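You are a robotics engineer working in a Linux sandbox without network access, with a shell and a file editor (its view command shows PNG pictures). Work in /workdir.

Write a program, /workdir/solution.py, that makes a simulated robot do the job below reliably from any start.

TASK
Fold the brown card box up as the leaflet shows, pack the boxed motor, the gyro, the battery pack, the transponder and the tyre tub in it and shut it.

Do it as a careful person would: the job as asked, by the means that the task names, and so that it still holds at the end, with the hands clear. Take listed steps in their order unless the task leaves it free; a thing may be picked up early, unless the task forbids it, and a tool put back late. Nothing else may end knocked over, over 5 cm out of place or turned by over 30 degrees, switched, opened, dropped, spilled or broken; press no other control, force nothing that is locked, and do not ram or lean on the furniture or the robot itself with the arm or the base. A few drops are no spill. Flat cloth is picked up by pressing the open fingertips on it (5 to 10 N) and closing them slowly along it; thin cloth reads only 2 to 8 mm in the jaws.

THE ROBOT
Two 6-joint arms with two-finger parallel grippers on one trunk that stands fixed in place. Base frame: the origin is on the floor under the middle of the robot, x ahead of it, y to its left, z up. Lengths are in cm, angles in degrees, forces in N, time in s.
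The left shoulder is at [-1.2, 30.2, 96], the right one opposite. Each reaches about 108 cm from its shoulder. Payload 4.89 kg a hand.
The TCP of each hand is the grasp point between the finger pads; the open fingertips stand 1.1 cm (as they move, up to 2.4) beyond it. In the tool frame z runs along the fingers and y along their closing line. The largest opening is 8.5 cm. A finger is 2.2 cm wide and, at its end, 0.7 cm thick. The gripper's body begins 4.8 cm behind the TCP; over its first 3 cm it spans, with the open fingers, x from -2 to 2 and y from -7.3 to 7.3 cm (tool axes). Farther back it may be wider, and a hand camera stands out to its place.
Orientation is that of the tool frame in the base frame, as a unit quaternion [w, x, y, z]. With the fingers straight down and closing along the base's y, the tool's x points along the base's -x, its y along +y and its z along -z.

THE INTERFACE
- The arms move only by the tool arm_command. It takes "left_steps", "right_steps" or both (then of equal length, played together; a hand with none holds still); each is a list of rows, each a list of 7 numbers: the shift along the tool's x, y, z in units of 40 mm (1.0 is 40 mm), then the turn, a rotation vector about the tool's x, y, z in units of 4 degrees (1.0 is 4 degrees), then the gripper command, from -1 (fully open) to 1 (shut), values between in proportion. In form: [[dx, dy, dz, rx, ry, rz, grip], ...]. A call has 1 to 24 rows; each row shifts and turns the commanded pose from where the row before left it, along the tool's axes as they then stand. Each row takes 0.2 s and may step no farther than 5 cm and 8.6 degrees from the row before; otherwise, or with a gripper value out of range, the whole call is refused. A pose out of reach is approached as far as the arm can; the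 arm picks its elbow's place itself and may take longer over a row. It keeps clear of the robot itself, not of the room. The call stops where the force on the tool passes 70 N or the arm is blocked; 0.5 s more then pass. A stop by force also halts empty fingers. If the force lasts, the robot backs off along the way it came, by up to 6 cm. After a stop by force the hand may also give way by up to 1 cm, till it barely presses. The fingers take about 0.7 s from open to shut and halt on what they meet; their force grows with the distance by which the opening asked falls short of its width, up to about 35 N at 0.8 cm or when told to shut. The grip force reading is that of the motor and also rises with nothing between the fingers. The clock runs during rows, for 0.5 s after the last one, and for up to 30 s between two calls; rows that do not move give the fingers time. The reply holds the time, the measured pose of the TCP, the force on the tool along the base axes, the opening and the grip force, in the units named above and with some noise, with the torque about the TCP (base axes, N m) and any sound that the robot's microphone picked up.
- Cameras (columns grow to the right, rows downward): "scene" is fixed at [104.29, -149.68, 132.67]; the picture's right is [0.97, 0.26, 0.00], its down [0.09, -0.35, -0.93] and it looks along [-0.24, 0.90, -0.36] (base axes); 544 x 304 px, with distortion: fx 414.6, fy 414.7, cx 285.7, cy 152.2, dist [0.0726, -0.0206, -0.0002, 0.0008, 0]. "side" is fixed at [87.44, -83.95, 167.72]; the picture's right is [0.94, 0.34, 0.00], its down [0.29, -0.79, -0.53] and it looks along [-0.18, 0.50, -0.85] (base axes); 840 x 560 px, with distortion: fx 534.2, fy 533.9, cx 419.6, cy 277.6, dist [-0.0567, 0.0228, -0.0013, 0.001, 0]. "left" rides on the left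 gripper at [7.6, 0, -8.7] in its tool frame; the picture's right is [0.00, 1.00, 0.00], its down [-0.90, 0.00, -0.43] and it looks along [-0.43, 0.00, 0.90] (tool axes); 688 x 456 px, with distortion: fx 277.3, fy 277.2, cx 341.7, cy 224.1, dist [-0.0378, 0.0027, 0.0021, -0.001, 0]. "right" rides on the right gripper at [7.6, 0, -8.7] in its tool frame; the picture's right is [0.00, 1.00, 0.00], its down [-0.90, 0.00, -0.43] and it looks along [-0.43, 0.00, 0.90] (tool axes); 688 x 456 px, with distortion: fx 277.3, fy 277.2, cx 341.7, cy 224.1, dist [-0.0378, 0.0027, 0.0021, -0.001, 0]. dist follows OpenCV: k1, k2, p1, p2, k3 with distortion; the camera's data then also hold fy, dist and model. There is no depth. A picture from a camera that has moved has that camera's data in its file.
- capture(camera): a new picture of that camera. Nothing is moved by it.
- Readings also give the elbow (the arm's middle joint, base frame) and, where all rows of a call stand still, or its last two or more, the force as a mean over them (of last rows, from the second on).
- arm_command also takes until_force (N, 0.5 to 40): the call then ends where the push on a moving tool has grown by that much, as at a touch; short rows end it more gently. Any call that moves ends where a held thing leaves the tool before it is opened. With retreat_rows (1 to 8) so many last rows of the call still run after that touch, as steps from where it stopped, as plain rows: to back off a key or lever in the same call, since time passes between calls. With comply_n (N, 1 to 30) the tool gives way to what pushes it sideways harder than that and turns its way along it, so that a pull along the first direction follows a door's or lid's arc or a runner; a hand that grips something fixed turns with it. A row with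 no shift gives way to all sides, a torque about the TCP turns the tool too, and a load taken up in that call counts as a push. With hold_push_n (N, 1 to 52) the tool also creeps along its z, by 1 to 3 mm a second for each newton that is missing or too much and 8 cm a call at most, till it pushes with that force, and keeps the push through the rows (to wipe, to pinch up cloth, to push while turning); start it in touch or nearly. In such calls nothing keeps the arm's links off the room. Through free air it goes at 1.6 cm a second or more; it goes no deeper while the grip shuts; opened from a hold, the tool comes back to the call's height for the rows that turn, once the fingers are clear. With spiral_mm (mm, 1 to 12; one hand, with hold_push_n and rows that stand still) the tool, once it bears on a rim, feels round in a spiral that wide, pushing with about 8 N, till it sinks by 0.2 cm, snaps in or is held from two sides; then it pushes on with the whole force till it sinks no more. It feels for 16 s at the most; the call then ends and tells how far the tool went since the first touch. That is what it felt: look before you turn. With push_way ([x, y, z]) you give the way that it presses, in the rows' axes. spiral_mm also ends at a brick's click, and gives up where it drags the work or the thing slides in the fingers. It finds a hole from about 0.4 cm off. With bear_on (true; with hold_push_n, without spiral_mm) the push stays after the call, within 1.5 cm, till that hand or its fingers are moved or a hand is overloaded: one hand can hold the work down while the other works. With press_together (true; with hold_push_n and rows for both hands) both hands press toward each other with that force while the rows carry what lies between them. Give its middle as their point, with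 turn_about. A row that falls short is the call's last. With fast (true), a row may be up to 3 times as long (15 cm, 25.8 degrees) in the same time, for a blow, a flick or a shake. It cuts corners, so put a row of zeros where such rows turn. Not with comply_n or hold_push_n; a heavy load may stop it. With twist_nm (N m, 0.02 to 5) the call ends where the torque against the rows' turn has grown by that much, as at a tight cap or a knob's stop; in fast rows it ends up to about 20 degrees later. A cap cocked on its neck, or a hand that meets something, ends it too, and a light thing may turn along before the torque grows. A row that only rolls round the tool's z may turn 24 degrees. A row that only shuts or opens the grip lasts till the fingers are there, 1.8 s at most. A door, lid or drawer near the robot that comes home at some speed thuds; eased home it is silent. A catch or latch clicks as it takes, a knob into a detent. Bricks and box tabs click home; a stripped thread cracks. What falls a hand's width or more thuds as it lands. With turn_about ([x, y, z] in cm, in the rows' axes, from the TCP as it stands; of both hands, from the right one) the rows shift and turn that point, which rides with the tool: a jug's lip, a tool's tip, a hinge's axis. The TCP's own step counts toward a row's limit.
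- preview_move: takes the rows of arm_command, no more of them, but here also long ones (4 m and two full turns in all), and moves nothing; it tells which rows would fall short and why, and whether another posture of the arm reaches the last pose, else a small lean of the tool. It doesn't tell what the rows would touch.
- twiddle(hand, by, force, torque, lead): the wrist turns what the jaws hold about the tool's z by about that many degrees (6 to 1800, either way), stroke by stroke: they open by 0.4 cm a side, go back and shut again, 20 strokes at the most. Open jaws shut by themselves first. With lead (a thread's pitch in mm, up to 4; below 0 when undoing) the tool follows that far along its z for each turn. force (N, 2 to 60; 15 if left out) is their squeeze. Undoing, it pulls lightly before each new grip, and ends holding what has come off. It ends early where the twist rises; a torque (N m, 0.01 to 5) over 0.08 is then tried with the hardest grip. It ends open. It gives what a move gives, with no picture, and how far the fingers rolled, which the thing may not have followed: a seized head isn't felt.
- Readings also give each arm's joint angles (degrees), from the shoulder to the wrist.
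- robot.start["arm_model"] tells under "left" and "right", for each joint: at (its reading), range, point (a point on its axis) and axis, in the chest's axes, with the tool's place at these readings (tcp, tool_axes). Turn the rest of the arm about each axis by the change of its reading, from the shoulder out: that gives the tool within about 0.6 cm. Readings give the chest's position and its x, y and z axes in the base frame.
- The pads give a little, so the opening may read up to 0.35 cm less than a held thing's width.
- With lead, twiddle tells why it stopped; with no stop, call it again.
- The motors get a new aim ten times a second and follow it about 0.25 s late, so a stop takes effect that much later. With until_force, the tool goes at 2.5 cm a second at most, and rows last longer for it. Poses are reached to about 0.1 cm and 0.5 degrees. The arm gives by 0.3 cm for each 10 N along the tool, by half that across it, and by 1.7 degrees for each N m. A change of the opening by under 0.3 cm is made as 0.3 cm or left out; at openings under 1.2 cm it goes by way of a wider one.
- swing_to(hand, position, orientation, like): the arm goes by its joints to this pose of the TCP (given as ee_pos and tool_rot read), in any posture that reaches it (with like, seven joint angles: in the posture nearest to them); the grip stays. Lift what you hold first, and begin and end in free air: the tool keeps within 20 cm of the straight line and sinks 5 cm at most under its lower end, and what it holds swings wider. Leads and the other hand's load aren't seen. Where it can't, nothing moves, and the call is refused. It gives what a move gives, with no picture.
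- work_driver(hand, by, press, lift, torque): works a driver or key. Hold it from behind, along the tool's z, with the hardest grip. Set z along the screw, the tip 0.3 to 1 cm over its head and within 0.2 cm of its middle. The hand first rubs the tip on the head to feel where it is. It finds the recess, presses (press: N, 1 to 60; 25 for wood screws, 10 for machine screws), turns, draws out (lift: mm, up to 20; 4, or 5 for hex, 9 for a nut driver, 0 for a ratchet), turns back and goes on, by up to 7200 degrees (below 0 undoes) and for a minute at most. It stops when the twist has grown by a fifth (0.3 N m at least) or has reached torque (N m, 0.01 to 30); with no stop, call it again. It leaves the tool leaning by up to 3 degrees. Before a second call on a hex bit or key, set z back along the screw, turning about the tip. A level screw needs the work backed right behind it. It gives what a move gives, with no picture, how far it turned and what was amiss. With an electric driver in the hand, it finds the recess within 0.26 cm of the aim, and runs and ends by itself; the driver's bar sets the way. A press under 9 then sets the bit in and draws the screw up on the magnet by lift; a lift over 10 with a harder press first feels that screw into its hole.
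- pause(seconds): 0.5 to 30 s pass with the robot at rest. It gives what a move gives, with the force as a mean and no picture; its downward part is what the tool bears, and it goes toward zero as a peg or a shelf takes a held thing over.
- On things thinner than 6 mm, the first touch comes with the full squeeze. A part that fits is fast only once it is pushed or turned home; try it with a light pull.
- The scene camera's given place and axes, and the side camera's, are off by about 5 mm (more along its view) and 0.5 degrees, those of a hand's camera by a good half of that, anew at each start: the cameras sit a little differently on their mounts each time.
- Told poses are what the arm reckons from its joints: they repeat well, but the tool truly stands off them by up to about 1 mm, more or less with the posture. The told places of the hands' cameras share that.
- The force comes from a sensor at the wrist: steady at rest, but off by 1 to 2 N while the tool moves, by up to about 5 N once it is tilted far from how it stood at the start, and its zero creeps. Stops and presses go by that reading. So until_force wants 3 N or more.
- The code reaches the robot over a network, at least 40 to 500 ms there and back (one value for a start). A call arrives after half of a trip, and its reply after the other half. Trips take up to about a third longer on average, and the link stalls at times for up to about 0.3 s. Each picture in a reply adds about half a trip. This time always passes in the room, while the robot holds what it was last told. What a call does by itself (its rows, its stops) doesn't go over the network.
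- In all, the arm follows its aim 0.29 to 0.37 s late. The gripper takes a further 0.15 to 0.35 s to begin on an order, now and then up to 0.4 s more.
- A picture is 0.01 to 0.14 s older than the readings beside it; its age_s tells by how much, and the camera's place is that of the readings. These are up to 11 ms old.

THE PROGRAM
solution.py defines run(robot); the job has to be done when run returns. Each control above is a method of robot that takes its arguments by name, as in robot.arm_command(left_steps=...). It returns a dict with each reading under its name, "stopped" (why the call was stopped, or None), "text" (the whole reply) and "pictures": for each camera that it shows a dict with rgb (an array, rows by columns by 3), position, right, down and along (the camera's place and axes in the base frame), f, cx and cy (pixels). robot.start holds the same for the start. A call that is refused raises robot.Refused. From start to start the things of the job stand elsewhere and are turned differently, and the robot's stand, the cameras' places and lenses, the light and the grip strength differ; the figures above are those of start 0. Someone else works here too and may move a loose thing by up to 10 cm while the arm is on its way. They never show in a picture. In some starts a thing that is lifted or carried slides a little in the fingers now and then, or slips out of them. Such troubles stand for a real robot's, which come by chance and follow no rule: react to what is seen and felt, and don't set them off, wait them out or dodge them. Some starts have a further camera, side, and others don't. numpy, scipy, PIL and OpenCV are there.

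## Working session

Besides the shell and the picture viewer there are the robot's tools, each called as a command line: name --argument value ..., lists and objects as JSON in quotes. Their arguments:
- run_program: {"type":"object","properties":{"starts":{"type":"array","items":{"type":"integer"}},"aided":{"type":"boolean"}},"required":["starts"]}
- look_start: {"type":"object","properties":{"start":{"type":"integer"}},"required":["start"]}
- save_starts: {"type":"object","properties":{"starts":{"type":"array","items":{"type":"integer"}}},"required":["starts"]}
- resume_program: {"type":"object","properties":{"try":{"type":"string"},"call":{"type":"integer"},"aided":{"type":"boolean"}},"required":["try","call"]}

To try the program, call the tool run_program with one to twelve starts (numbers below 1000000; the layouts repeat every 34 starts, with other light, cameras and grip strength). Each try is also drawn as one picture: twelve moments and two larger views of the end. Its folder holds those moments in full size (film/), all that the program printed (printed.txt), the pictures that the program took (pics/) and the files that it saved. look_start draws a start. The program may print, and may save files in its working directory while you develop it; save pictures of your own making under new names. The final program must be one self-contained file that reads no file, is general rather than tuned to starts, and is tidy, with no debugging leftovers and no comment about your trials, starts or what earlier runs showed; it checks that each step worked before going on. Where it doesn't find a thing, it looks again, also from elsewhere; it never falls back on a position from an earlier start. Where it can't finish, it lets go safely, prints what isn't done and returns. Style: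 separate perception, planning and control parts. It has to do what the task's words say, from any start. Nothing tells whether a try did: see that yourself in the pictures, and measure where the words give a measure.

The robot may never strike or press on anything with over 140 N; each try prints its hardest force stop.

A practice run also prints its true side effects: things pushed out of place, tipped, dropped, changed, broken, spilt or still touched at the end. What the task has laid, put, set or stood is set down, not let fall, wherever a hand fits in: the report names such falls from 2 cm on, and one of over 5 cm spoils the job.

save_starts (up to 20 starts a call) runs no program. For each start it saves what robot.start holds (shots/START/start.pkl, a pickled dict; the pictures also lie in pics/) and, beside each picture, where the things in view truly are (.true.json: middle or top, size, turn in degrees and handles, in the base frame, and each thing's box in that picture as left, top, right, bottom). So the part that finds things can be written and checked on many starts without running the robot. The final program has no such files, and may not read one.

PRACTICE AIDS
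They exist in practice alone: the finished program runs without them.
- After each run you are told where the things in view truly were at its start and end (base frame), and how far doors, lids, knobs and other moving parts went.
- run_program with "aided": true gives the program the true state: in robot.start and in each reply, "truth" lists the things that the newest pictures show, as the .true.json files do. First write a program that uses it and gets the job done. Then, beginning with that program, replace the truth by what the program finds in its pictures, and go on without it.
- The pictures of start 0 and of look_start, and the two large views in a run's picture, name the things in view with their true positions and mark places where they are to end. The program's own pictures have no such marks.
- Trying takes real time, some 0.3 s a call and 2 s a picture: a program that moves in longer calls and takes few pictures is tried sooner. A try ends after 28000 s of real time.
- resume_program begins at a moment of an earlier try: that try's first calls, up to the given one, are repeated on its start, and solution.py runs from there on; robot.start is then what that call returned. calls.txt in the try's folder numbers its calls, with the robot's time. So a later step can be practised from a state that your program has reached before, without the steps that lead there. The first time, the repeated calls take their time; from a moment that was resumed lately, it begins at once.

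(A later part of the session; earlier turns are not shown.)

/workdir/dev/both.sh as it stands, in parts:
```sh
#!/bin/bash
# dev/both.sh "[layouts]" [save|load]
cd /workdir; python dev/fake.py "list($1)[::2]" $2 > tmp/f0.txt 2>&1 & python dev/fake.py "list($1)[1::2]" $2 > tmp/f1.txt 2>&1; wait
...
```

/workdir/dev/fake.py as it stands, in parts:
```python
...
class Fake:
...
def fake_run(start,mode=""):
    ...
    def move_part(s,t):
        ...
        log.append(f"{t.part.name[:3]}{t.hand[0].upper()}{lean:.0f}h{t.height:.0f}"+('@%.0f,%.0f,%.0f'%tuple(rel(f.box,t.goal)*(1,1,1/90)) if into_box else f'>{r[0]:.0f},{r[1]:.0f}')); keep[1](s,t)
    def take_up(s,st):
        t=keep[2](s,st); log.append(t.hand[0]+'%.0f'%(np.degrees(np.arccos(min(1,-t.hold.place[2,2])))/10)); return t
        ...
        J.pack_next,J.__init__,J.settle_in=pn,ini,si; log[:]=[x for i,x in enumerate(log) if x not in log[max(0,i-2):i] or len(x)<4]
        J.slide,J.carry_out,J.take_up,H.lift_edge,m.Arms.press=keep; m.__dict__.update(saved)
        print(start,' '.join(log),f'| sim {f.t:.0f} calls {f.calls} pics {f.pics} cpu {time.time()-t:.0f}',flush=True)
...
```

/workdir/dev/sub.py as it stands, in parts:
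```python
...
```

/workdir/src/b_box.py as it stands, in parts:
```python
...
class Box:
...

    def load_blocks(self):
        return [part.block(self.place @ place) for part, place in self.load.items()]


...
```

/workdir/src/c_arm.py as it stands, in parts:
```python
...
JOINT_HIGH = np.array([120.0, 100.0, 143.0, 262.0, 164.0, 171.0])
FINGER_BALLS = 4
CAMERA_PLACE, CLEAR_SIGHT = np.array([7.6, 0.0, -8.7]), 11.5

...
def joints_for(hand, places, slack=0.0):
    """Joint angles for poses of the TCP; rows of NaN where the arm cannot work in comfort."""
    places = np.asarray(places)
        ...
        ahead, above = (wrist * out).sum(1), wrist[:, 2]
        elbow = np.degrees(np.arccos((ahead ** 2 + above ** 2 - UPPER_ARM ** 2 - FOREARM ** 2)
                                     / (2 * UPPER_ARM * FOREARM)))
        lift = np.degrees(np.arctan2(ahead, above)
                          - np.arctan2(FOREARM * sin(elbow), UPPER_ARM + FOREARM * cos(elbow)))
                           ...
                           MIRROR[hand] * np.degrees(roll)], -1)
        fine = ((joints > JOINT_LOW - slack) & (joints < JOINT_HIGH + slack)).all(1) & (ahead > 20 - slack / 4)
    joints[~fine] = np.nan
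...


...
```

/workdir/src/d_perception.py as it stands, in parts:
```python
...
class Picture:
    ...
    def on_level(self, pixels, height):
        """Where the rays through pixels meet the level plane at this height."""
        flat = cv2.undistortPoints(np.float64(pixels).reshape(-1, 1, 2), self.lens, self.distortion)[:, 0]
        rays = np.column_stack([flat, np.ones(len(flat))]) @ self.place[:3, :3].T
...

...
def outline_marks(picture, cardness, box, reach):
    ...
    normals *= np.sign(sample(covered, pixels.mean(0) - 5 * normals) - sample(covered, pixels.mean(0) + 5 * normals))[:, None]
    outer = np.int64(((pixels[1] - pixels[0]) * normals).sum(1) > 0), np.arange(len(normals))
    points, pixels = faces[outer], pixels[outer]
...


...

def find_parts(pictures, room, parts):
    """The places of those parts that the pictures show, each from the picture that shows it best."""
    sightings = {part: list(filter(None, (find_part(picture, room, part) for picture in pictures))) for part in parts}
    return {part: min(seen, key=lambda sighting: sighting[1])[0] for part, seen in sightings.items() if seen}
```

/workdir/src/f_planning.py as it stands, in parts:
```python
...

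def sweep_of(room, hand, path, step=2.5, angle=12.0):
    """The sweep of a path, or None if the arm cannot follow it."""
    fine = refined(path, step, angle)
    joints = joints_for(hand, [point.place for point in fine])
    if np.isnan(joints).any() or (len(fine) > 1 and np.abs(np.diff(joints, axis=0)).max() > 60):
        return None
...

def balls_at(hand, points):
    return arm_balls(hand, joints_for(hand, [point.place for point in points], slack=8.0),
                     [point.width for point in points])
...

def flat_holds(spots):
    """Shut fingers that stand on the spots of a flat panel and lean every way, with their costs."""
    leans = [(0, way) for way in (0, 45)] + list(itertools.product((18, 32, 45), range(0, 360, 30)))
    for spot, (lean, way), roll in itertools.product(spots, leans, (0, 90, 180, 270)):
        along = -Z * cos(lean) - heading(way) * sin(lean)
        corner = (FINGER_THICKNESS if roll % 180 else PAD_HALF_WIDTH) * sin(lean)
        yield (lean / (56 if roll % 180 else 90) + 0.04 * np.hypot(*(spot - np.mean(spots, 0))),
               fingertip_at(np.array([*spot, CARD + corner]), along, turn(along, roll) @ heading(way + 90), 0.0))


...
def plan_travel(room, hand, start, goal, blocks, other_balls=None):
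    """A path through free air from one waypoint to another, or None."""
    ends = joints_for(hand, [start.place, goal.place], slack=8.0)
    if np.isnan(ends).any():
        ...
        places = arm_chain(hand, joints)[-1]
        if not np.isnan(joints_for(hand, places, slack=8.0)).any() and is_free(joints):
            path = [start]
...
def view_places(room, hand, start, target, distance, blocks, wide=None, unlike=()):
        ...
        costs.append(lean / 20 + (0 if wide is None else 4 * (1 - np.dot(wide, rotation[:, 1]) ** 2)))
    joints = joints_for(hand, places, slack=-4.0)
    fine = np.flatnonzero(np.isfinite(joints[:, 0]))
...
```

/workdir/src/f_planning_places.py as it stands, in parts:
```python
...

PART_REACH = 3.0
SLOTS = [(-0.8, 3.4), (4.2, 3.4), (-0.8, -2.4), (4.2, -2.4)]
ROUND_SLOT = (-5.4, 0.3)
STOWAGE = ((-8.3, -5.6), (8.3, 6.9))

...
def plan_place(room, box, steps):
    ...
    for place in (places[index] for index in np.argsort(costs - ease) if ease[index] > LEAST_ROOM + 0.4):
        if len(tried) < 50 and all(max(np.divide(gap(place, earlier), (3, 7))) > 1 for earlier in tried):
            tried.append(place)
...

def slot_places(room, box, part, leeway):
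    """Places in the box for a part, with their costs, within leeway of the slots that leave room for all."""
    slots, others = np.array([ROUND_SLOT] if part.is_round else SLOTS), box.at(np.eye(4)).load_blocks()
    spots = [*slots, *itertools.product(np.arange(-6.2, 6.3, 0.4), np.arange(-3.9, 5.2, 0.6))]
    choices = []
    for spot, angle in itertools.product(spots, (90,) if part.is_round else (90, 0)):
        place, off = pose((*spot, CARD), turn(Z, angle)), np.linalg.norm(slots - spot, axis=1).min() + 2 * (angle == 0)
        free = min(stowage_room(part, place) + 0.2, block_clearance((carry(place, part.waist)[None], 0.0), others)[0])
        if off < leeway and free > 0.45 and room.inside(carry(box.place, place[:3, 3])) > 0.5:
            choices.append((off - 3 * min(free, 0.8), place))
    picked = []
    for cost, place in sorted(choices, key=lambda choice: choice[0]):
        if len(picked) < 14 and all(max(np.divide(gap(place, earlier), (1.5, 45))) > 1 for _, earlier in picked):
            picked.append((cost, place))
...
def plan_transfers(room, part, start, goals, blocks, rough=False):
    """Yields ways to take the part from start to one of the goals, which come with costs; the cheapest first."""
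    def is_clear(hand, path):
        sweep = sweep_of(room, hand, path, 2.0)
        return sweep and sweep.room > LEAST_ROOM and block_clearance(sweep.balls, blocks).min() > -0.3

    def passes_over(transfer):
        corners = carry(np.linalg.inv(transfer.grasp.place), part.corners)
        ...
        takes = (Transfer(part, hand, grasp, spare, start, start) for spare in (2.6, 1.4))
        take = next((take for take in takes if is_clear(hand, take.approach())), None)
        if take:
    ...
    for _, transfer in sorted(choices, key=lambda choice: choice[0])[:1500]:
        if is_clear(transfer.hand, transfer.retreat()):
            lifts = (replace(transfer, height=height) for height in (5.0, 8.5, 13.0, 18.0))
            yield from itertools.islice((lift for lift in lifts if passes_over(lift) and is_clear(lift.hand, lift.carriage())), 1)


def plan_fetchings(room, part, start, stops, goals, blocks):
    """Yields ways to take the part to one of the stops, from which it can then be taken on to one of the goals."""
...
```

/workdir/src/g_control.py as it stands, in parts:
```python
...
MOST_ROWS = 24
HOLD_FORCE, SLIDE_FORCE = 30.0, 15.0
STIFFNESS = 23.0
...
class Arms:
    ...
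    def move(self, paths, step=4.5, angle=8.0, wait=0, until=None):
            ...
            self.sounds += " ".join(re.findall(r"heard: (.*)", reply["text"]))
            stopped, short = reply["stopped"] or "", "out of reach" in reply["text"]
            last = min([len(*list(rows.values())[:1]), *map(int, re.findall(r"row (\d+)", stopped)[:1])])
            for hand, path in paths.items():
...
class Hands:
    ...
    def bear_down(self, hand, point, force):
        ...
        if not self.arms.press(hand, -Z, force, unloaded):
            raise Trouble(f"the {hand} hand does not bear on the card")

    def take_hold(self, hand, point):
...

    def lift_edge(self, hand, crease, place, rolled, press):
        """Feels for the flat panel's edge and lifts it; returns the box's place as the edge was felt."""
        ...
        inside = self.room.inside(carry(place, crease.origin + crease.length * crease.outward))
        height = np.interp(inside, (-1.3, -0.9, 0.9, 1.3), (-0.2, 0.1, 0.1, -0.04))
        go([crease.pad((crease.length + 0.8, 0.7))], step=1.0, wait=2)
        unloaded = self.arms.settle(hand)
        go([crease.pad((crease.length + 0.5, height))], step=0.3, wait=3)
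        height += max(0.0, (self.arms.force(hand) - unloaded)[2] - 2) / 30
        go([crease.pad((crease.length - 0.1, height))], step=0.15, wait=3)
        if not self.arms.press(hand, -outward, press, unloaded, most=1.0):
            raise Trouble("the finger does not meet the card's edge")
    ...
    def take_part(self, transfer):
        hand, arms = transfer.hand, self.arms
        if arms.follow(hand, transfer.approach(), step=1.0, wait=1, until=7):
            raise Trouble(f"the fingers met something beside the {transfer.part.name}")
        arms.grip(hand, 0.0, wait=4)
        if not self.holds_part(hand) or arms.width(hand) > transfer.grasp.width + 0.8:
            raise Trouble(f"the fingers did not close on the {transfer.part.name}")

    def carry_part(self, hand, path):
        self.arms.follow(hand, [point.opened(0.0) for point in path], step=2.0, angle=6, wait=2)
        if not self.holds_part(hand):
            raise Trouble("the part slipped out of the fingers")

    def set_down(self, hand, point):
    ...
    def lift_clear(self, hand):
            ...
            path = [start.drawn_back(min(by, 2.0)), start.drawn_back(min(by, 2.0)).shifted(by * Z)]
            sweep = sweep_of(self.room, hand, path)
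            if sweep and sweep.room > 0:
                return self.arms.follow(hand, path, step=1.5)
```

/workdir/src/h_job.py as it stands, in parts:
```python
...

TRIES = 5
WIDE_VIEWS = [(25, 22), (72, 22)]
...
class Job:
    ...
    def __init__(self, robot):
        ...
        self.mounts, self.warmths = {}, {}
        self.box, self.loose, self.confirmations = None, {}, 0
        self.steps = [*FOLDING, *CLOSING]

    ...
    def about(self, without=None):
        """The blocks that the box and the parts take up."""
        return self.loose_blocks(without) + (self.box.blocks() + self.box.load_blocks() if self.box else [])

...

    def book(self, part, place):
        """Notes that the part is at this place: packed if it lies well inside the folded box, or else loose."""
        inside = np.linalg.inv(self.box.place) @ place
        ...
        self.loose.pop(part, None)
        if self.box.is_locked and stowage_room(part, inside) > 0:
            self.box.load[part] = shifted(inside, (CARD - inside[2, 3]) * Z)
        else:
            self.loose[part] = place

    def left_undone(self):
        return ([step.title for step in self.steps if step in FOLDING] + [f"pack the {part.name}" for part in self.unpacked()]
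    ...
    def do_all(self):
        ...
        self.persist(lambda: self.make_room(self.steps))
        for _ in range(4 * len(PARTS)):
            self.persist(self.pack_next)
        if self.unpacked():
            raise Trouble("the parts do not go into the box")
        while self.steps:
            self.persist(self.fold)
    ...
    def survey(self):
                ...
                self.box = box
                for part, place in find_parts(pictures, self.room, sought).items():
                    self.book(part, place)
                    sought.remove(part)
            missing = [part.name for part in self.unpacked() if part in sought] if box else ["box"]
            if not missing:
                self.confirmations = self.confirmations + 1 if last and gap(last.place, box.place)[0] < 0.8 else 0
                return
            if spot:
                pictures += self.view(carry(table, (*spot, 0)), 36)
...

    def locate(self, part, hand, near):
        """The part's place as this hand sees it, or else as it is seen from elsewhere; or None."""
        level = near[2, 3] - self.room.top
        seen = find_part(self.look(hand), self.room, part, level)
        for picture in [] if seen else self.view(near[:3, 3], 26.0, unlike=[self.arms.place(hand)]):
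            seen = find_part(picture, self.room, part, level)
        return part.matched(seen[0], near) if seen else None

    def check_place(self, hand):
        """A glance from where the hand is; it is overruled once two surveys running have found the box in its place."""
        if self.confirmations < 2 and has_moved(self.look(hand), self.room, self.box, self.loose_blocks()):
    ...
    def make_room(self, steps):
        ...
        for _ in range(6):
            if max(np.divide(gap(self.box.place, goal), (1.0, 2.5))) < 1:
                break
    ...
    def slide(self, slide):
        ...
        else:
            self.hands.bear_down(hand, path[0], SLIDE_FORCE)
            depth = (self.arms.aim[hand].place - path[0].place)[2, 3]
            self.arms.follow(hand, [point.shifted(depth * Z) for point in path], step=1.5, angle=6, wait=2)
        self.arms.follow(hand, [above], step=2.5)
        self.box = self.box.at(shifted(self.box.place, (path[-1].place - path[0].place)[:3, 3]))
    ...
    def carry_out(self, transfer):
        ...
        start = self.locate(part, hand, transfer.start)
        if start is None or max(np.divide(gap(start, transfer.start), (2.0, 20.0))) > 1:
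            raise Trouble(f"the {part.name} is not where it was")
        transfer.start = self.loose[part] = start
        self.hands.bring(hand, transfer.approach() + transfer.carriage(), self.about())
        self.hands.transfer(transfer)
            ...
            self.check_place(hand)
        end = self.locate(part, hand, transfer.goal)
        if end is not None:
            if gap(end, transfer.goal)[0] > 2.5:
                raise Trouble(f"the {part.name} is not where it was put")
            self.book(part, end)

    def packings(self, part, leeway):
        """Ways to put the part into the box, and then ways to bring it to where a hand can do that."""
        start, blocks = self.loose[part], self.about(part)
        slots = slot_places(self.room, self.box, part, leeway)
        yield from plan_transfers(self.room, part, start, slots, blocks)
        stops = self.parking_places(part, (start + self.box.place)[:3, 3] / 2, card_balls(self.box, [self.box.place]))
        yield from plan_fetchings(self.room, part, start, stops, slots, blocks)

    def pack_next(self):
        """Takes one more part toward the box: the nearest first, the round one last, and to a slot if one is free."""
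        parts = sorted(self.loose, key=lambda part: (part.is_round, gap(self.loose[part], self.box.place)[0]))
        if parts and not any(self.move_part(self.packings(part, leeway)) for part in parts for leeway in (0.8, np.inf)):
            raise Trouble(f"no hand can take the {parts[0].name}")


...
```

```bash
cd /workdir; grep -n "slack" src/*.py dev/fake.py | cut -c1-150; cat > dev/p1.py <<'E'
exec(open('/workdir/dev/sub.py').read())
sub('c_arm.py',
'''FINGER_BALLS = 4
''','''JOINT_SLACK = np.array([8.0, 8.0, 17.0, 8.0, 5.0, 3.0])
FINGER_BALLS = 4
''',
'''    """Joint angles for poses of the TCP; rows of NaN where the arm cannot work in comfort."""''',
'''    """Joint angles for poses of the TCP; rows of NaN where the arm cannot work in comfort, or with slack 1, at all."""''',
'''        elbow = np.degrees(np.arccos((ahead ** 2 + above ** 2 - UPPER_ARM ** 2 - FOREARM ** 2)
                                     / (2 * UPPER_ARM * FOREARM)))
''','''        straightness = (ahead ** 2 + above ** 2 - UPPER_ARM ** 2 - FOREARM ** 2) / (2 * UPPER_ARM * FOREARM)
        elbow = np.degrees(np.arccos(np.where(straightness < 1.04, np.minimum(straightness, 1), np.nan)))
''',
'''        fine = ((joints > JOINT_LOW - slack) & (joints < JOINT_HIGH + slack)).all(1) & (ahead > 20 - slack / 4)''',
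'''        spare = np.minimum(joints - JOINT_LOW, JOINT_HIGH - joints) + slack * JOINT_SLACK
        fine = (spare > 0).all(1) & (ahead > 20 - 2 * slack)''')
sub('f_planning.py',
'''def sweep_of(room, hand, path, step=2.5, angle=12.0):''','''def sweep_of(room, hand, path, step=2.5, angle=12.0, slack=0.0):''',
'''    joints = joints_for(hand, [point.place for point in fine])
    if np''','''    joints = joints_for(hand, [point.place for point in fine], slack)
    if np''',
'''for point in points], slack=8.0)''','''for point in points], slack=1.0)''',
'''goal.place], slack=8.0)''','''goal.place], slack=1.0)''',
'''places, slack=8.0)''','''places, slack=1.0)''',
'''places, slack=-4.0)''','''places, slack=-0.5)''',
'''def balls_at(hand, points):''','''def is_clear(room, hand, path, blocks, slack=0.0):
    """Whether the arm can follow the path close by the blocks."""
    sweep = sweep_of(room, hand, path, 2.0, slack=slack)
    return bool(sweep) and sweep.room > LEAST_ROOM * (1 - slack) and block_clearance(sweep.balls, blocks).min() > -0.3 - slack


def balls_at(hand, points):''',
'''def flat_holds(spots):
    """Shut fingers that stand on the spots of a flat panel and lean every way, with their costs."""
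    leans = [(0, way) for way in (0, 45)] + list(itertools.product((18, 32, 45), range(0, 360, 30)))
    for spot, (lean, way), roll in itertools.product(spots, leans, (0, 90, 180, 270)):
        along = -Z * cos(lean) - heading(way) * sin(lean)
        corner = (FINGER_THICKNESS if roll % 180 else PAD_HALF_WIDTH) * sin(lean)
        yield (lean / (56 if roll % 180 else 90) + 0.04 * np.hypot(*(spot - np.mean(spots, 0))),
               fingertip_at(np.array([*spot, CARD + corner]), along, turn(along, roll) @ heading(way + 90), 0.0))
''','''def standing_on(point, lean, way, roll):
    """Shut fingers that lean toward way and stand with their lowest edge over a point of a level face."""
    along = -Z * cos(lean) - heading(way) * sin(lean)
    corner = (FINGER_THICKNESS if roll % 180 else PAD_HALF_WIDTH) * sin(lean)
    return fingertip_at(point + corner * Z, along, turn(along, roll) @ heading(way + 90), 0.0)


def flat_holds(spots):
    """Shut fingers that stand on the spots of a flat panel and lean every way, with their costs."""
    leans = [(0, way) for way in (0, 45)] + list(itertools.product((18, 32, 45), range(0, 360, 30)))
    for spot, (lean, way), roll in itertools.product(spots, leans, (0, 90, 180, 270)):
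        yield (lean / (56 if roll % 180 else 90) + 0.04 * np.hypot(*(spot - np.mean(spots, 0))),
               standing_on(np.array([*spot, CARD]), lean, way, roll))
''')
sub('f_planning_places.py',
'''SLOTS = [(-0.8, 3.4), (4.2, 3.4), (-0.8, -2.4), (4.2, -2.4)]
ROUND_SLOT = (-5.4, 0.3)
''','''SLOTS = [(4.1, 3.4), (4.1, -2.4), (-1.0, 3.4), (-1.0, -2.4)]
ROUND_SLOT = (-5.7, 0.5)
''',
'''def slot_places(room, box, part, leeway):
    """Places in the box for a part, with their costs, within leeway of the slots that leave room for all."""
    slots, others = np.array([ROUND_SLOT] if part.is_round else SLOTS), box.at(np.eye(4)).load_blocks()
    spots = [*slots, *itertools.product(np.arange(-6.2, 6.3, 0.4), np.arange(-3.9, 5.2, 0.6))]
    choices = []
    for spot, angle in itertools.product(spots, (90,) if part.is_round else (90, 0)):
        place, off = pose((*spot, CARD), turn(Z, angle)), np.linalg.norm(slots - spot, axis=1).min() + 2 * (angle == 0)
        free = min(stowage_room(part, place) + 0.2, block_clearance((carry(place, part.waist)[None], 0.0), others)[0])
        if off < leeway and free > 0.45 and room.inside(carry(box.place, place[:3, 3])) > 0.5:
            choices.append((off - 3 * min(free, 0.8), place))
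''','''def off_slot(part, place):
    """How far a part at this place in the box's frame is off the slots, which leave room for all."""
    if part.is_round:
        return np.linalg.norm(place[:2, 3] - ROUND_SLOT)
    return np.linalg.norm(place[:2, 3] - SLOTS, axis=1).min() + 2 * abs(place[0, 0])


def slot_places(room, box, part, leeway):
    """Places in the box for a part, within leeway of a slot, with their costs; those by the side wall go first."""
    others = box.at(np.eye(4)).load_blocks(without=part)
    spots = [*SLOTS, ROUND_SLOT, *itertools.product(np.arange(-6.2, 6.3, 0.4), np.arange(-3.9, 5.2, 0.6))]
    choices = []
    for spot, angle in itertools.product(spots, (90,) if part.is_round else (90, 0)):
        place = pose((*spot, CARD), turn(Z, angle))
        free = min(stowage_room(part, place) + 0.4, block_clearance((carry(place, part.waist)[None], 0.0), others)[0])
        if off_slot(part, place) < leeway and free > 0.6 and room.inside(carry(box.place, place[:3, 3])) > 0.5:
            choices.append((off_slot(part, place) - 4 * min(free, 1.0) + 1.5 * (spot[0] < 1.5), place))
''',
'''    def is_clear(hand, path):
        sweep = sweep_of(room, hand, path, 2.0)
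        return sweep and sweep.room > LEAST_ROOM and block_clearance(sweep.balls, blocks).min() > -0.3

''','',
'''if is_clear(hand, take.approach())), None)''','''if is_clear(room, hand, take.approach(), blocks)), None)''',
'''        if is_clear(transfer.hand, transfer.retreat()):
            lifts = (replace(transfer, height=height) for height in (5.0, 8.5, 13.0, 18.0))
            yield from itertools.islice((lift for lift in lifts if passes_over(lift) and is_clear(lift.hand, lift.carriage())), 1)
''','''        if is_clear(room, transfer.hand, transfer.retreat(), blocks):
            lifts = filter(passes_over, (replace(transfer, height=height) for height in (5.0, 8.5, 13.0, 18.0)))
            yield from itertools.islice((lift for lift in lifts if is_clear(room, lift.hand, lift.carriage(), blocks)), 1)
''')
open('/workdir/src/f_planning_places.py','a').write('''

def plan_drag(room, part, start, blocks):
    """A hand and the path on which its fingertips press on the part and draw it toward the table's middle, or None."""
    inset = np.array(part.size[:2]) / 2 - 1.1
    spots = [carry(start, (*(inset * side), part.size[2])) for side in itertools.product((-1, 0, 1), repeat=2)]
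    choices = []
    for hand in HANDS:
        toward = bearing(SHOULDER[hand] - start[:3, 3])
        keys = list(itertools.product(spots, range(30, 71, 8), toward + np.arange(-60, 61, 6), range(0, 360, 90)))
        touches = [standing_on(*key) for key in keys]
        joints = joints_for(hand, [touch.place for touch in touches], slack=0.5)
        fine = np.flatnonzero(np.isfinite(joints[:, 0]))
        for index, least in zip(fine, room.clearance(arm_balls(hand, joints[fine], 0.0)) if len(fine) else []):
            depth = np.dot(start[:3, 3] - keys[index][0], heading(toward))
            choices.append((min(least, 2.0) + 0.6 * depth + min(joints[index, 2], 20) / 15, hand, touches[index]))
    middle = bearing(carry(room.table, (Room.LENGTH / 2, 10, 0)) - start[:3, 3])
    ways = [way for way in DRAG_LENGTH * np.array([heading(middle + aside) for aside in (0, 25, -25, 50, -50)])
            if block_clearance((carry(shifted(start, way), part.waist)[None], 0.0), blocks + room.fixtures())[0] > 1.0]
    for (_, hand, touch), way in itertools.product(sorted(choices, key=lambda choice: -choice[0])[:60], ways):
        path = [touch.drawn_back(3.0).shifted(4 * Z), touch.shifted(Z), touch, touch.shifted(way), touch.shifted(way + 4 * Z)]
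        if is_clear(room, hand, path, blocks, slack=0.5):
            return hand, path
    return None
''')
sub('f_planning_places.py','PART_REACH = 3.0\n','PART_REACH = 3.0\nDRAG_LENGTH = 5.0\n')
sub('b_box.py','''    def load_blocks(self):
        return [part.block(self.place @ place) for part, place in self.load.items()]''','''    def load_blocks(self, without=None):
        return [part.block(self.place @ place) for part, place in self.load.items() if part != without]''')
sub('g_control.py',
'HOLD_FORCE, SLIDE_FORCE = 30.0, 15.0','HOLD_FORCE, SLIDE_FORCE, DRAG_FORCE = 30.0, 15.0, 8.0',
'''            stopped, short = reply["stopped"] or "", "out of reach" in reply["text"]
''','''            shortfalls = re.findall(r"short by ([\\d.]+) cm and ([\\d.]+) degrees", reply["text"])
            stopped, short = reply["stopped"] or "", any(float(by) > 0.4 or float(turned) > 3 for by, turned in shortfalls)
''',
'''raise Trouble(f"the {hand} hand does not bear on the card")
''','''raise Trouble(f"the {hand} hand meets nothing to press on")

    def drag(self, hand, path, force, step):
        """Presses on the path's first point, and keeps the pressure on to its end."""
        self.bear_down(hand, path[0], force)
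        depth = (self.arms.aim[hand].place - path[0].place)[2, 3]
        self.arms.follow(hand, [point.shifted(depth * Z) for point in path], step=step, angle=6, wait=2)
''',
'''    def lift_edge(self, hand, crease, place, rolled, press):''','''    def feel_level(self, hand, point, unloaded):
        """Comes down on the point; returns how much higher than that the hand finds a surface."""
        for depth in (0.25, 0.45, 0.65):
            self.arms.follow(hand, [point.shifted(-depth * Z)], step=0.3, wait=3)
            push = (self.arms.force(hand) - unloaded)[2]
            if push > 1.8:
                return (self.arms.place(hand) - point.place)[2, 3] + push / 80
        return 0.0

    def lift_edge(self, hand, crease, place, rolled, press):''',
'''        height = np.interp(inside, (-1.3, -0.9, 0.9, 1.3), (-0.2, 0.1, 0.1, -0.04))
        go([crease.pad((crease.length + 0.8, 0.7))], step=1.0, wait=2)
        unloaded = self.arms.settle(hand)
        go([crease.pad((crease.length + 0.5, height))], step=0.3, wait=3)
        height += max(0.0, (self.arms.force(hand) - unloaded)[2] - 2) / 30
        go([crease.pad((crease.length - 0.1, height))], step=0.15, wait=3)
''','''        beside, height = crease.pad((crease.length + 0.7, 0.8)), -0.25
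        go([beside], step=1.0, wait=2)
        unloaded = self.arms.settle(hand)
        if inside > 1.6:
            height = self.feel_level(hand, *placed([beside.shifted(-0.8 * Z)], place, rolled), unloaded) - 0.08
        elif inside > -1.0:
            over_card = beside.shifted(-2.7 * crease.outward)
            go([over_card], step=1.0)
            height = self.feel_level(hand, *placed([over_card.shifted((CARD - 0.8) * Z)], place, rolled), unloaded) + 0.05
            go([over_card, beside], step=1.0)
        go([crease.pad((crease.length + 0.6, height))], step=0.3, wait=2)
        go([crease.pad((crease.length - 0.1, height))], step=0.15, wait=3)
''',
'''        if arms.follow(hand, transfer.approach(), step=1.0, wait=1, until=7):
            raise Trouble(f"the fingers met something beside the {transfer.part.name}")
        arms.grip(hand, 0.0, wait=4)
        if not self.holds_part(hand) or arms.width(hand) > transfer.grasp.width + 0.8:
            raise Trouble(f"the fingers did not close on the {transfer.part.name}")
''','''        try:
            if arms.follow(hand, transfer.approach(), step=1.0, wait=1, until=7):
                raise Trouble(f"the fingers met something beside the {transfer.part.name}")
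            arms.grip(hand, 0.0, wait=4)
            if not self.holds_part(hand) or arms.width(hand) > transfer.grasp.width + 0.8:
                raise Trouble(f"the fingers did not close on the {transfer.part.name}")
        except Trouble:
            arms.grip(hand, transfer.approach()[0].width)
            arms.follow(hand, transfer.approach()[1::-1], step=1.5)
            raise
''',
'''            sweep = sweep_of(self.room, hand, path)
            if sweep and sweep.room > 0:''','''            sweep = sweep_of(self.room, hand, path, slack=0.7)
            if sweep and sweep.room > min(0.0, self.room.clearance(self.arms.balls(hand))[0]):''')
sub('h_job.py',
'TRIES = 5','TRIES = 6',
'''        self.box, self.loose, self.confirmations = None, {}, 0
''','''        self.box, self.loose, self.tidied, self.confirmations = None, {}, set(), 0
''',
'''self.box.blocks() + self.box.load_blocks() if''','''self.box.blocks() + self.box.load_blocks(without) if''',
'''    def book(self, part, place):
        """Notes that the part is at this place: packed if it lies well inside the folded box, or else loose."""''',
'''    def place_of(self, part):
        return self.box.place @ self.box.load[part] if part in self.box.load else self.loose.get(part)

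    def book(self, part, place, overhang=0.4):
        """Notes that the part is at this place: packed if it lies well inside the folded box, or else loose."""''',
'''stowage_room(part, inside) > 0:''','''stowage_room(part, inside) > -overhang:''',
'''            self.loose[part] = place

''','''            self.loose[part] = shifted(place, (self.room.top - place[2, 3]) * Z)

''',
'''        for _ in range(4 * len(PARTS)):
            self.persist(self.pack_next)
        if self.unpacked():
            raise Trouble("the parts do not go into the box")
''','''        for _ in range(5 * len(PARTS)):
            if not self.persist(self.pack_next):
                break
        if self.unpacked():
            raise Trouble("the parts do not go into the box")
''',
'''                for part, place in find_parts(pictures, self.room, sought).items():
                    self.book(part, place)
                    sought.remove(part)
''','''                for part, place in find_parts(pictures, self.room, sought).items():
                    known = self.place_of(part)
                    if known is None or not is_near(part.matched(place, known), known, 1.0, 12.0):
                        self.book(part, place)
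                    sought.remove(part)
''',
'''last.place, box.place)[0] < 0.8 else 0
                return
''','''last.place, box.place)[0] < 0.8 else 0
                return self.inspect() if self.box.load and self.steps[0] is RAISING else None
''',
'''    def locate(self, part, hand, near):''','''    def inspect(self):
        """Takes a closer look at the open box and at what lies in it."""
        pictures = self.view(carry(self.box.place, 4 * Y), 30.0)
        self.box = track_box(pictures, self.room, self.box) or self.box
        for part, place in find_parts(pictures, self.room, list(self.box.load), CARD).items():
            self.book(part, place)

    def locate(self, part, hand, near):''',
'''            if max(np.divide(gap(self.box.place, goal), (1.0, 2.5))) < 1:''','''            if is_near(self.box.place, goal, 1.0, 2.5):''',
'''            self.hands.bear_down(hand, path[0], SLIDE_FORCE)
            depth = (self.arms.aim[hand].place - path[0].place)[2, 3]
            self.arms.follow(hand, [point.shifted(depth * Z) for point in path], step=1.5, angle=6, wait=2)
''','''            self.hands.drag(hand, path, SLIDE_FORCE, step=1.5)
''',
'''        if start is None or max(np.divide(gap(start, transfer.start), (2.0, 20.0))) > 1:
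            raise Trouble(f"the {part.name} is not where it was")
        transfer.start = self.loose[part] = start
''','''        if start is None:
            raise Trouble(f"the {part.name} is not where it was")
        self.book(part, start)
        transfer = corrected(self.room, transfer, start, self.about(part))
        if transfer is None:
            raise Trouble(f"the {part.name} does not lie as it seemed to")
''',
'''        start, blocks = self.loose[part], self.about(part)
        slots = slot_places(self.room, self.box, part, leeway)
        yield from plan_transfers(self.room, part, start, slots, blocks)
        stops = self.parking_places(part, (start + self.box.place)[:3, 3] / 2, card_balls(self.box, [self.box.place]))
        yield from plan_fetchings(self.room, part, start, stops, slots, blocks)
''','''        start, blocks = self.place_of(part), self.about(part)
        slots = slot_places(self.room, self.box, part, leeway)
        yield from plan_transfers(self.room, part, start, slots, blocks)
        if part in self.loose:
            stops = self.parking_places(part, (start + self.box.place)[:3, 3] / 2, card_balls(self.box, [self.box.place]))
            yield from plan_fetchings(self.room, part, start, stops, slots, blocks)

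    def draw_near(self, part):
        """Draws a part that the fingers cannot get round a little nearer; returns whether a hand could."""
        for _ in range(3):
            start = self.loose[part]
            hand, path = plan_drag(self.room, part, start, self.about(part)) or (None, None)
            if not hand or not self.hands.reach(hand, path, self.about()):
                return False
            self.book(part, self.locate(part, hand, start))
            if is_near(self.loose[part], start, 0.4, 10.0):
                break
        self.arms.follow(hand, path[:2], step=1.5)
        self.hands.drag(hand, path[2:-1], DRAG_FORCE, step=0.5)
        self.arms.follow(hand, path[-1:], step=1.5, wait=2)
        self.book(part, self.locate(part, hand, start))
        return True
''',
'''        """Takes one more part toward the box: the nearest first, the round one last, and to a slot if one is free."""
        parts = sorted(self.loose, key=lambda part: (part.is_round, gap(self.loose[part], self.box.place)[0]))
        if parts and not any(self.move_part(self.packings(part, leeway)) for part in parts for leeway in (0.8, np.inf)):
            raise Trouble(f"no hand can take the {parts[0].name}")
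''','''        """Takes a part toward a slot in the box, the nearest first and the round one last; returns whether one was left."""
        parts = sorted(self.loose, key=lambda part: (part.is_round, gap(self.loose[part], self.box.place)[0]))
        if not parts:
            return False
        for part in [part for part, place in self.box.load.items() if off_slot(part, place) > 1.1 and part not in self.tidied]:
            self.tidied.add(part)
            if self.move_part(self.packings(part, 0.8)):
                return True
        for part in parts:
            if any(self.move_part(self.packings(part, leeway)) for leeway in (0.8, np.inf)):
                return True
            self.book(part, self.loose[part], overhang=1.6)
            if part in self.box.load or self.draw_near(part):
                return True
        raise Trouble(f"no hand can take the {parts[0].name}")
''',
'''        seen = find_part(self.look(hand), self.room, part, level)
        for picture in [] if seen else self.view(near[:3, 3], 26.0, unlike=[self.arms.place(hand)]):
            seen = find_part(picture, self.room, part, level)
        return part.matched(seen[0], near) if seen else None
''','''        seen = find_part(self.look(hand), self.room, part, level)
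        for picture in [] if seen else self.view(near[:3, 3], 26.0, unlike=[self.arms.place(hand)]):
            seen = find_part(picture, self.room, part, level)
        if seen is None:
            raise Trouble(f"the {part.name} is not in sight")
        return part.matched(seen[0], near)
''',
'''"""The part's place as this hand sees it, or else as it is seen from elsewhere; or None."""''','''"""The part's place as this hand sees it, or else as it is seen from elsewhere."""''',
'''        if start is None:
            raise Trouble(f"the {part.name} is not where it was")
        self.book(part, start)''','''        self.book(part, start)''',
'''        end = self.locate(part, hand, transfer.goal)
        if end is not None:
            if gap(end, transfer.goal)[0] > 2.5:
                raise Trouble(f"the {part.name} is not where it was put")
            self.book(part, end)
''','''        self.book(part, self.locate(part, hand, transfer.goal))
''',
'''        self.hands.bring(hand, path''' if False else '''            self.book(part, self.locate(part, hand, start))
            if is_near(self.loose[part], start, 0.4, 10.0):
                break
        self.arms.follow(hand, path[:2], step=1.5)
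''','''            self.book(part, self.locate(part, hand, start))
            if is_near(self.loose[part], start, 0.4, 10.0):
                break
        self.hands.bring(hand, path, self.about())
        self.arms.follow(hand, path[:2], step=1.5)
''')
sub('f_planning_places.py','''def plan_fetchings(''','''def corrected(room, transfer, seen, blocks):
    """The transfer made to begin where the part is seen, as nearly as the arm can follow; or None."""
    for start in (seen, pose(seen[:3, 3], transfer.start[:3, :3]), transfer.start):
        change = replace(transfer, start=start)
        if is_near(start, seen, 0.5, 9.0) and is_clear(room, change.hand, change.approach() + change.carriage(), blocks, 0.4):
            return change
    return None


def plan_fetchings(''',
'''max(np.divide(gap(place, earlier), (3, 7))) > 1 for''','''not is_near(place, earlier, 3, 7) for''',
'''all(max(np.divide(gap(place, earlier), (1.5, 45))) > 1 for _, earlier in picked)''','''not any(is_near(place, earlier, 1.5, 45) for _, earlier in picked)''')
sub('d_perception.py','''def find_parts(pictures, room, parts):''','''def find_parts(pictures, room, parts, level=0.0):''','''(find_part(picture, room, part) for picture in pictures)''','''(find_part(picture, room, part, level) for picture in pictures)''')
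E
python dev/p1.py; grep -n "def gap" -A6 src/a_geometry.py; head -22 src/a_geometry.py
```

```text
src/c_arm.py:99:def joints_for(hand, places, slack=0.0):
src/c_arm.py:121:        fine = ((joints > JOINT_LOW - slack) & (joints < JOINT_HIGH + slack)).all(1) & (ahead > 20 - slack / 4)
src/d_perception.py:234:    """Points of the box that stand out against the table, their pixels, the ways out there, and their slack."""
src/d_perception.py:235:    motions, covered, rims, slack = box.motions(), np.zeros(cardness.shape, np.uint8), [], []
src/d_perception.py:241:        slack += list(1 + (faces[0, :, 2] - box.place[2, 3]) * (0.1 if box.is_locked and name not in hanging_on("back") else 0
src/d_perception.py:252:    return carry(np.linalg.inv(box.place), points[fine]), found[fine], normals[fine], np.array(slack)[fine]
src/d_perception.py:271:        for picture, (points, found, normals, slack) in zip(pictures, marks):
src/d_perception.py:273:            yield np.nan_to_num(((pixels - found) * normals).sum(1) + change[3]) / slack
src/f_planning.py:31:    return arm_balls(hand, joints_for(hand, [point.place for point in points], slack=8.0),
src/f_planning.py:156:    ends = joints_for(hand, [start.place, goal.place], slack=8.0)
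src/f_planning.py:196:        if not np.isnan(joints_for(hand, places, slack=8.0)).any() and is_free(joints):
src/f_planning.py:228:    joints = joints_for(hand, places, slack=-4.0)
dev/fake.py:14:            q=joints_for(h,[T],slack=12)[0]; assert not np.isnan(q).any(),(h,T)
106:def gap(start, end):
107-    return np.linalg.norm(end[:3, 3] - start[:3, 3]), np.linalg.norm(turn_between(start, end))
108-
109-
110-def blend(start, end, share):
111-    rotation = Rotation.from_rotvec(np.radians(turn_between(start, end)) * share).as_matrix()
112-    return pose(start[:3, 3] + share * (end[:3, 3] - start[:3, 3]), start[:3, :3] @ rotation)
"""Folds the card box as its leaflet shows, packs the five parts in it and shuts it.

Lengths are in cm, angles in degrees and forces in N; poses are 4 x 4 matrices.
"""
import itertools
import re
from collections import Counter
from contextlib import suppress
from dataclasses import dataclass, field, replace
from functools import cache, cached_property

import cv2
import numpy as np
from scipy.optimize import least_squares
from scipy.spatial.transform import Rotation

X, Y, Z = np.eye(3)
HANDS = ("left", "right")


class Trouble(Exception):
    """A step that cannot be done or did not work."""
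```

```bash
cd /workdir; cat > dev/p2.py <<'E'
exec(open('/workdir/dev/sub.py').read())
sub('a_geometry.py','''def blend(start, end, share):''','''def is_near(start, end, length, angle):
    return all(np.less(gap(start, end), (length, angle)))


def blend(start, end, share):''')
sub('f_planning_places.py','''    for start in (seen, pose(seen[:3, 3], transfer.start[:3, :3]), transfer.start):
''','''    starts = (seen, pose(seen[:3, 3], transfer.start[:3, :3]), transfer.start)
    for start in starts if is_near(seen, transfer.start, 2.0, 20.0) else ():
''')
sub('../dev/fake.py','slack=12)','slack=1.5)',
'''    def take_up(s,st):''','''    dr=H.drag
    def drag(s,h,path,force,step):
        dr(s,h,path,force,step)
        if force==DRAG_FORCE:
            p=min(f.parts,key=lambda p:np.linalg.norm(f.parts[p][:3,3]-path[0].place[:3,3])); f.parts[p]=shifted(f.parts[p],.7*(path[-1].place-path[0].place)[:3,3])
            log.append(f"D{p.name[:3]}{h[0]}{np.degrees(np.arccos(-path[0].place[2,2])):.0f}>%.0f,%.0f"%tuple(rel(f.room.table,f.parts[p])[:2]))
    H.drag=drag
    def take_up(s,st):''',
'''        J.slide,J.carry_out,J.take_up,H.lift_edge,m.Arms.press=keep;''','''        H.drag=dr; J.slide,J.carry_out,J.take_up,H.lift_edge,m.Arms.press=keep;''')
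E
python dev/p2.py; W=330 dev/both.sh "[4,6,7,11,20,26,28,29]"
```

```text
4 tyrR0h5>7,31 Sl42,14,22 Sr39,12,24 Sr38,12,24 r3 l4 r0 [the right arm has no free way.] l0 r0 l0 l3 l3 r3 r4 r4 traR0h8@4,3,-1 boxL15h8@4,-2,-1 gyrL30h8@-1,-2,1 tyrR0h8@-6,0,1 [no hand can take the battery pack.] [Stopped: no success in 6 tries. Not done: pack the battery pack; raise the lid; shut the b] | sim 974 calls 302 pi
6 tyrL0h5>7,5 Sr51,14,2 Sr50,14,2 r3 r4 r2 r3 r2 r4 r3 r4 r3 l4 l4 boxR15h8@4,3,-1 traR0h8@4,-2,-1 gyrR30h8@-1,-2,-1 Dbatr54>75,40 Dbatr30>76,36 Dbatr30>75,33 batR44h5>67,23 [the battery pack does not lie as it seemed to.] batR30h8@-1,3,1 tyrR0h8@-6,0,2 l3 l3 OK | sim 1061 calls 340 pics 77 cpu 64
7 tyrL0h5>9,27 Sr49,14,-4 Sr47,13,-4 r3 r4 r0 r3 r0 r4 r3 r3 l3 l4 l4 traL0h8@4,3,-1 gyrR0h8@4,-2,-1 batR44h5>65,25 batR0h8@-1,3,-1 boxR30h8@-1,-2,1 tyrR0h8@-6,0,0 l3 l3 OK | sim 1010 calls 317 pics 69 cpu 59
11 tyrR0h5>7,31 Sl42,14,22 Sr39,12,24 Sr38,12,24 r3 l4 r0 [the right arm has no free way.] l0 r0 l0 l3 l3 r3 r4 r4 traR0h8@4,3,-1 boxL30h8@4,-2,-1 batL15h8@-1,3,-1 Dgyrl54>80,35 Dgyrl38>77,32 gyrL44h5>57,21 [the gyro does not lie as it seemed to.] gyrL0h8@-1,-2,-1 tyrR0h8@-6,1,0 r3 r3 OK | sim 1140 calls 357 pics 81 cpu 53
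20 traL0h5>7,23 tyrL0h5>21,33 Sr36,11,-180 Sr32,10,-180 Sr30,9,-180 l3 r4 l0 l3 l0 r0 l3 l3 r3 r4 r3 traL0h8@4,3,-1 Dboxr62>79,39 Dboxr38>78,36 boxR44h5>63,25 [the boxed motor does not lie as it seemed to.] boxR44h8@-1,3,-1 gyrR30h8@4,-2,1 batR44h8@-1,-2,1 tyrL0h8@-6,1,-0 r3 r3 OK | sim 1093 calls 349 pics 79 cpu 46
26 tyrR0h5>7,25 Sl43,15,22 Sl41,14,24 r3 l4 l4 Sl40,10,15 Sl40,9,14 l0 r0 l0 l3 l4 r3 r4 r4 Sl38,12,24 traR30h8@4,3,-1 boxL30h8@-1,3,1 gyrL44h5>59,21 gyrL0h8@4,-2,-1 tyrR0h8@-6,0,-0 [no hand can take the battery pack.] [Stopped: no success in 6 tries. Not done: pack the battery pack; raise the lid; shut the b] | sim 965 calls 30
28 traL0h5>17,5 Sl56,15,-5 Sl56,14,-5 l4 Sl56,8,-5 Sl56,7,-5 l4 l4 l4 r0 l3 l3 tyrR0h5>9,29 traR0h5>7,19 Sl44,13,14 Sl41,14,19 Sr40,15,20 l4 r3 [the right arm has no free way.] [Stopped: no success in 6 tries. Not done: fold the right wing up; fold the flap up; pack t] | sim 876 calls 290 pics 65 cpu 80
29 traR0h5>19,37 tyrL0h5>7,25 Sr47,14,3 Sr45,14,3 r3 r4 r0 r3 r0 l0 r3 r3 r3 l4 l4 traR0h8@4,3,-1 boxR15h8@4,-2,1 gyrR15h8@-1,3,-1 batR56h13>63,25 batR0h8@-1,-2,1 tyrR0h8@-6,0,-2 l3 l3 OK | sim 1051 calls 331 pics 71 cpu 38
```

```bash
cd /workdir/dev; cat > far2.py <<'E'
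from ld import *
from scipy.optimize import differential_evolution as de
for s,nm in ((4,'battery pack'),(26,'battery pack'),(28,'gyro'),(11,'gyro')):
    room=trueroom(s); t=truth(s); part=[p for p in PARTS if p.name==nm][0]; hand='left'
    Q=pose([*t[part.name]['centre'][:2],74],turn(Z,t[part.name]['yaw']))
    for inset,elb in ((1.1,8),(0.7,4),(0.0,4)):
        def P(x):
            lean,way,roll,a,b=x; along=-Z*cos(lean)+heading(way)*sin(lean); R=frame(along,turn(along,roll)@heading(way+90))
            cs=np.array([R@(i*1.1,j*.7,0) for i in(-1,1) for j in(-1,1)]); w=np.exp(-cs[:,2]/.05); c=w@cs/w.sum()
            pt=carry(Q,((part.size[0]/2-inset)*a,(part.size[1]/2-inset)*b,part.size[2]))
            return fingertip_at(pt-c,along,R[:,1],0.).place
        def f(xs):
            Ps=np.array([P(x) for x in xs.T]); j=joints_for(hand,Ps,slack=.9); out=np.full(len(Ps),50.); ok=np.isfinite(j[:,0])
            if ok.any(): out[ok]=-room.clearance(arm_balls(hand,j[ok],0.))+np.maximum(0,elb-j[ok,2])
            return out
        r=de(f,[(20,80),(0,120),(-180,180),(-1,1),(-1,1)],vectorized=True,updating='deferred',popsize=30,maxiter=60,seed=0,polish=False)
        j=joints_for(hand,[P(r.x)],slack=.9); c,rad=arm_balls(hand,j,0.)
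        per=[np.array([block_clearance((c[:,[k]],rad[k]),[b])[0] for k in range(len(rad))]) for b in room.fixtures()]
        print(s,rel(room.table,Q).round(1),inset,elb,f'{-r.fun:.1f}',r.x.round(1),j[0].round(),'wall',per[0].argmin(),per[0].min().round(1),'leaf',[(k,per[1][k].round(1)) for k in per[1].argsort()[:3]])
E
python far2.py | sed 's/np.int64//g; s/np.float64//g'; grep -n "def find_leaflet" -A18 ../src/d_perception.py; python -c "
from ld import *
print(truth(4)['card box leaflet'])"
```

```text
4 [ 88.6  41.4 -29. ] 1.1 8 -4.3 [51.5 44.2 17.  -0.3 -0.2] [ -9.  86.  23. 154. 117.   6.] wall 23 3.5 leaf [((23), (-4.3)), ((26), (-4.1)), ((27), (-2.8))]
4 [ 88.6  41.4 -29. ] 0.7 4 -4.3 [55.5 45.6  3.4  0.2  0.1] [ -8.  90.  15. 155. 120.  20.] wall 23 4.9 leaf [((23), (-4.3)), ((26), (-3.6)), ((27), (-2.4))]
4 [ 88.6  41.4 -29. ] 0.0 4 -2.9 [58.6 64.1 94.7 -0.9 -1. ] [ -5.  96.   5. 141. 137. -54.] wall 0 7.4 leaf [((23), (-2.9)), ((26), (-0.1)), ((19), (0.5))]
26 [ 78.6  42.8 -40. ] 1.1 8 1.1 [ 62.4  87.3 -82.    1.   -1. ] [ -6.  93.   8. 118. 151. 153.] wall 1 7.5 leaf [((23), (1.1)), ((26), (4.0)), ((17), (4.2))]
26 [ 78.6  42.8 -40. ] 0.7 4 1.6 [ 63.4  87.5 -81.8   1.   -1. ] [ -6.  95.   4. 115. 152. 154.] wall 1 8.1 leaf [((23), (1.6)), ((26), (4.5)), ((17), (4.8))]
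26 [ 78.6  42.8 -40. ] 0.0 4 2.5 [63.6 87.2 98.   1.  -1. ] [ -5.  95.   5. 115. 153. -25.] wall 0 9.1 leaf [((23), (2.5)), ((19), (4.9)), ((26), (5.3))]
28 [ 87.4  40.2 -15. ] 1.1 8 -2.2 [ 56.3  62.2 -85.7  -1.   -1. ] [ -5.  94.   8. 141. 134. 127.] wall 1 8.8 leaf [((23), (-2.2)), ((26), (0.6)), ((27), (1.4))]
28 [ 87.4  40.2 -15. ] 0.7 4 -1.4 [55.  65.3 95.4 -1.  -1. ] [ -4.  95.   4. 134. 136. -50.] wall 0 9.0 leaf [((23), (-1.4)), ((26), (1.3)), ((19), (1.7))]
28 [ 87.4  40.2 -15. ] 0.0 4 -0.3 [56.1 68.5 99.9 -1.  -1. ] [ -4.  95.   4. 131. 139. -50.] wall 0 9.6 leaf [((23), (-0.3)), ((19), (2.3)), ((26), (2.3))]
11 [ 82.4  36.8 118. ] 1.1 8 4.3 [ 58.   76.9 -80.4  -1.    1. ] [ -0.  92.   8. 121. 146. 146.] wall 1 13.3 leaf [((23), (4.3)), ((26), (6.7)), ((27), (7.1))]
11 [ 82.4  36.8 118. ] 0.7 4 4.9 [56.9 78.2 99.8 -1.   1. ] [ -0.  93.   4. 115. 145. -31.] wall 0 13.8 leaf [((23), (4.9)), ((32), (6.9)), ((26), (7.2))]
11 [ 82.4  36.8 118. ] 0.0 4 5.8 [ 58.8  77.4 -63.1  -1.    1. ] [  1.  94.   5. 117. 147. 131.] wall 1 14.8 leaf [((23), (5.8)), ((32), (7.4)), ((26), (8.0))]
200:def find_leaflet(pictures, table):
201-    """The foot of the leaflet: a sheet, whiter than the table, that leans toward the wall."""
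202-    width, height = Room.LEAFLET_SIZE
203-    rim, directions = border([(-width / 2, 0, 0), (width / 2, 0, 0), (width / 2, 0, height), (-width / 2, 0, height)], 1.5)
204-    margin = np.cross(directions, -Y)
205-    sheet = np.stack([rim - 0.6 * margin, rim + 0.9 * margin])[:, rim[:, 2] < 12] @ turn(X, -Room.LEAFLET_LEAN).T
206-    foot = table @ pose((Room.LENGTH / 2, 0.68 * Room.DEPTH, 0))
207-    paper = [np.where(picture.lit, np.clip(-picture.colour(Room(table, foot)).imag / 0.15, 0, 1), np.nan)
208-             for picture in pictures]
209-
210-    def scores(points):
211-        pairs = [sample(image, picture.project(points)) for picture, image in zip(pictures, paper)]
212-        return sum(np.nan_to_num(pair[:, 0] - pair[:, 1]).sum(1) for pair in pairs)
213-
214-    for spans, steps in (((26, 8, 12), (1.3, 1.0, 3.0)), ((1.5, 1.5, 3), (0.5, 0.3, 1.0))):
215-        foot = best_place(foot, sheet, scores, spans, steps)
216-    return foot
217-
218-
{'name': 'card box leaflet', 'centre': [70.0, 57.0, 88.5], 'size': [42.0, 13.6, 29.0], 'yaw': 0.0, 'tilt': 0, 'foot_top_z': [74.0, 103.0], 'box': [343, 231, 477, 471]}
```

```bash
cd /workdir; python - <<'E'
exec(open('/workdir/dev/sub.py').read())
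sub('f_planning_places.py','range(30, 71, 8), toward + np.arange(-60, 61, 6)','range(32, 69, 6), toward + np.arange(-92, 93, 4)')
E
cat > dev/dbg28.py <<'E'
import sys; sys.argv=['x','[]']
exec(open('/workdir/dev/fake.py').read())
tt=m.Hands.try_travel; n=[0]
def t2(s,hand,goal,blocks):
    r=tt(s,hand,goal,blocks)
    if not r and s.hold:
        ends=joints_for(hand,[s.arms.aim[hand].place,goal.place],1.); ob=s.arms.balls(other(hand))
        free=plan_travel(s.room,hand,s.arms.aim[hand],goal,blocks)
        print('FAIL',hand,ends.round(),'other',joints_for(other(hand),[s.arms.place(other(hand))],1.).round(),'endclear',ball_clearance(arm_balls(hand,ends,8.5),ob),s.room.clearance(arm_balls(hand,ends,8.5)),'without other:',bool(free))
        n[0]+=1
        if n[0]>1: raise SystemExit
    return r
m.Hands.try_travel=t2
for a in (11,28): n[0]=0; fake_run(a)
E
(cd dev; python dbg28.py | cut -c1-420) & python dev/fake.py "[26]" | cut -c1-500; wait
```

```text
26 cal4 tyrR0h5>7,25 Sl43,15,22 Sl41,14,24 cal4 r3 l4 l4 Sl40,10,15 Sl40,9,14 l0 r0 l0 l3 l4 r3 r4 r4 Sl38,12,24 traR30h8@4,3,-1 boxL30h8@-1,3,1 gyrL44h5>59,21 gyrL0h8@4,-2,-1 Dbatl62>76,40 Dbatl50>75,37 Dbatl32>74,33 batL56h8>57,21 batL0h8@-1,-2,-1 tyrR0h8@-6,0,-0 r1 r3 OK | sim 1150 calls 373 pics 83 cpu 71
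11 cal4 tyrR0h5>7,31 Sl42,14,22 Sr39,12,24 Sr38,12,24 cal4 r3 l4 r0 [Mishap: the right arm has no free way.] l0 r0 l0 l3 l3 r3 r4 r4 traR0h8@4,3,-1 boxL30h8@4,-2,-1 batL15h8@-1,3,-1 Dgyrl50>80,35 Dgyrl32>77,32 gyrL44h5>57,21 [Mishap: the gyro does not lie as it seemed to.] gyrL0h8@-1,-2,1 tyrR0h8@-6,1,0 r3 r3 OK | sim 1139 calls 356 pics 81 cpu 48
FAIL right [[ 40. -15. 105.  90.  90.  -0.]
 [ 59.  53.  54. 103.  95.  40.]] other [[  -7.   32.  116.  111.   61. -147.]] endclear [22.87  2.4 ] [10. 10.] without other: True
FAIL right [[ 40. -15. 105.  90.  90.  -0.]
 [ 59.  53.  54. 103.  95.  40.]] other [[  -7.   32.  116.  111.   61. -147.]] endclear [22.87  2.4 ] [10. 10.] without other: True
28 cal4 traL0h5>17,5 Sl56,15,-5 Sl56,14,-5 cal4 l4 Sl56,8,-5 Sl56,7,-5 l4 l4 l4 r0 l3 l3 tyrR0h5>9,29 traR0h5>7,19 Sl44,13,14 Sl41,14,19 Sr40,15,20 l4 r3 [Mishap: the right arm has no free way.] | sim 787 calls 257 pics 57 cpu 62
```

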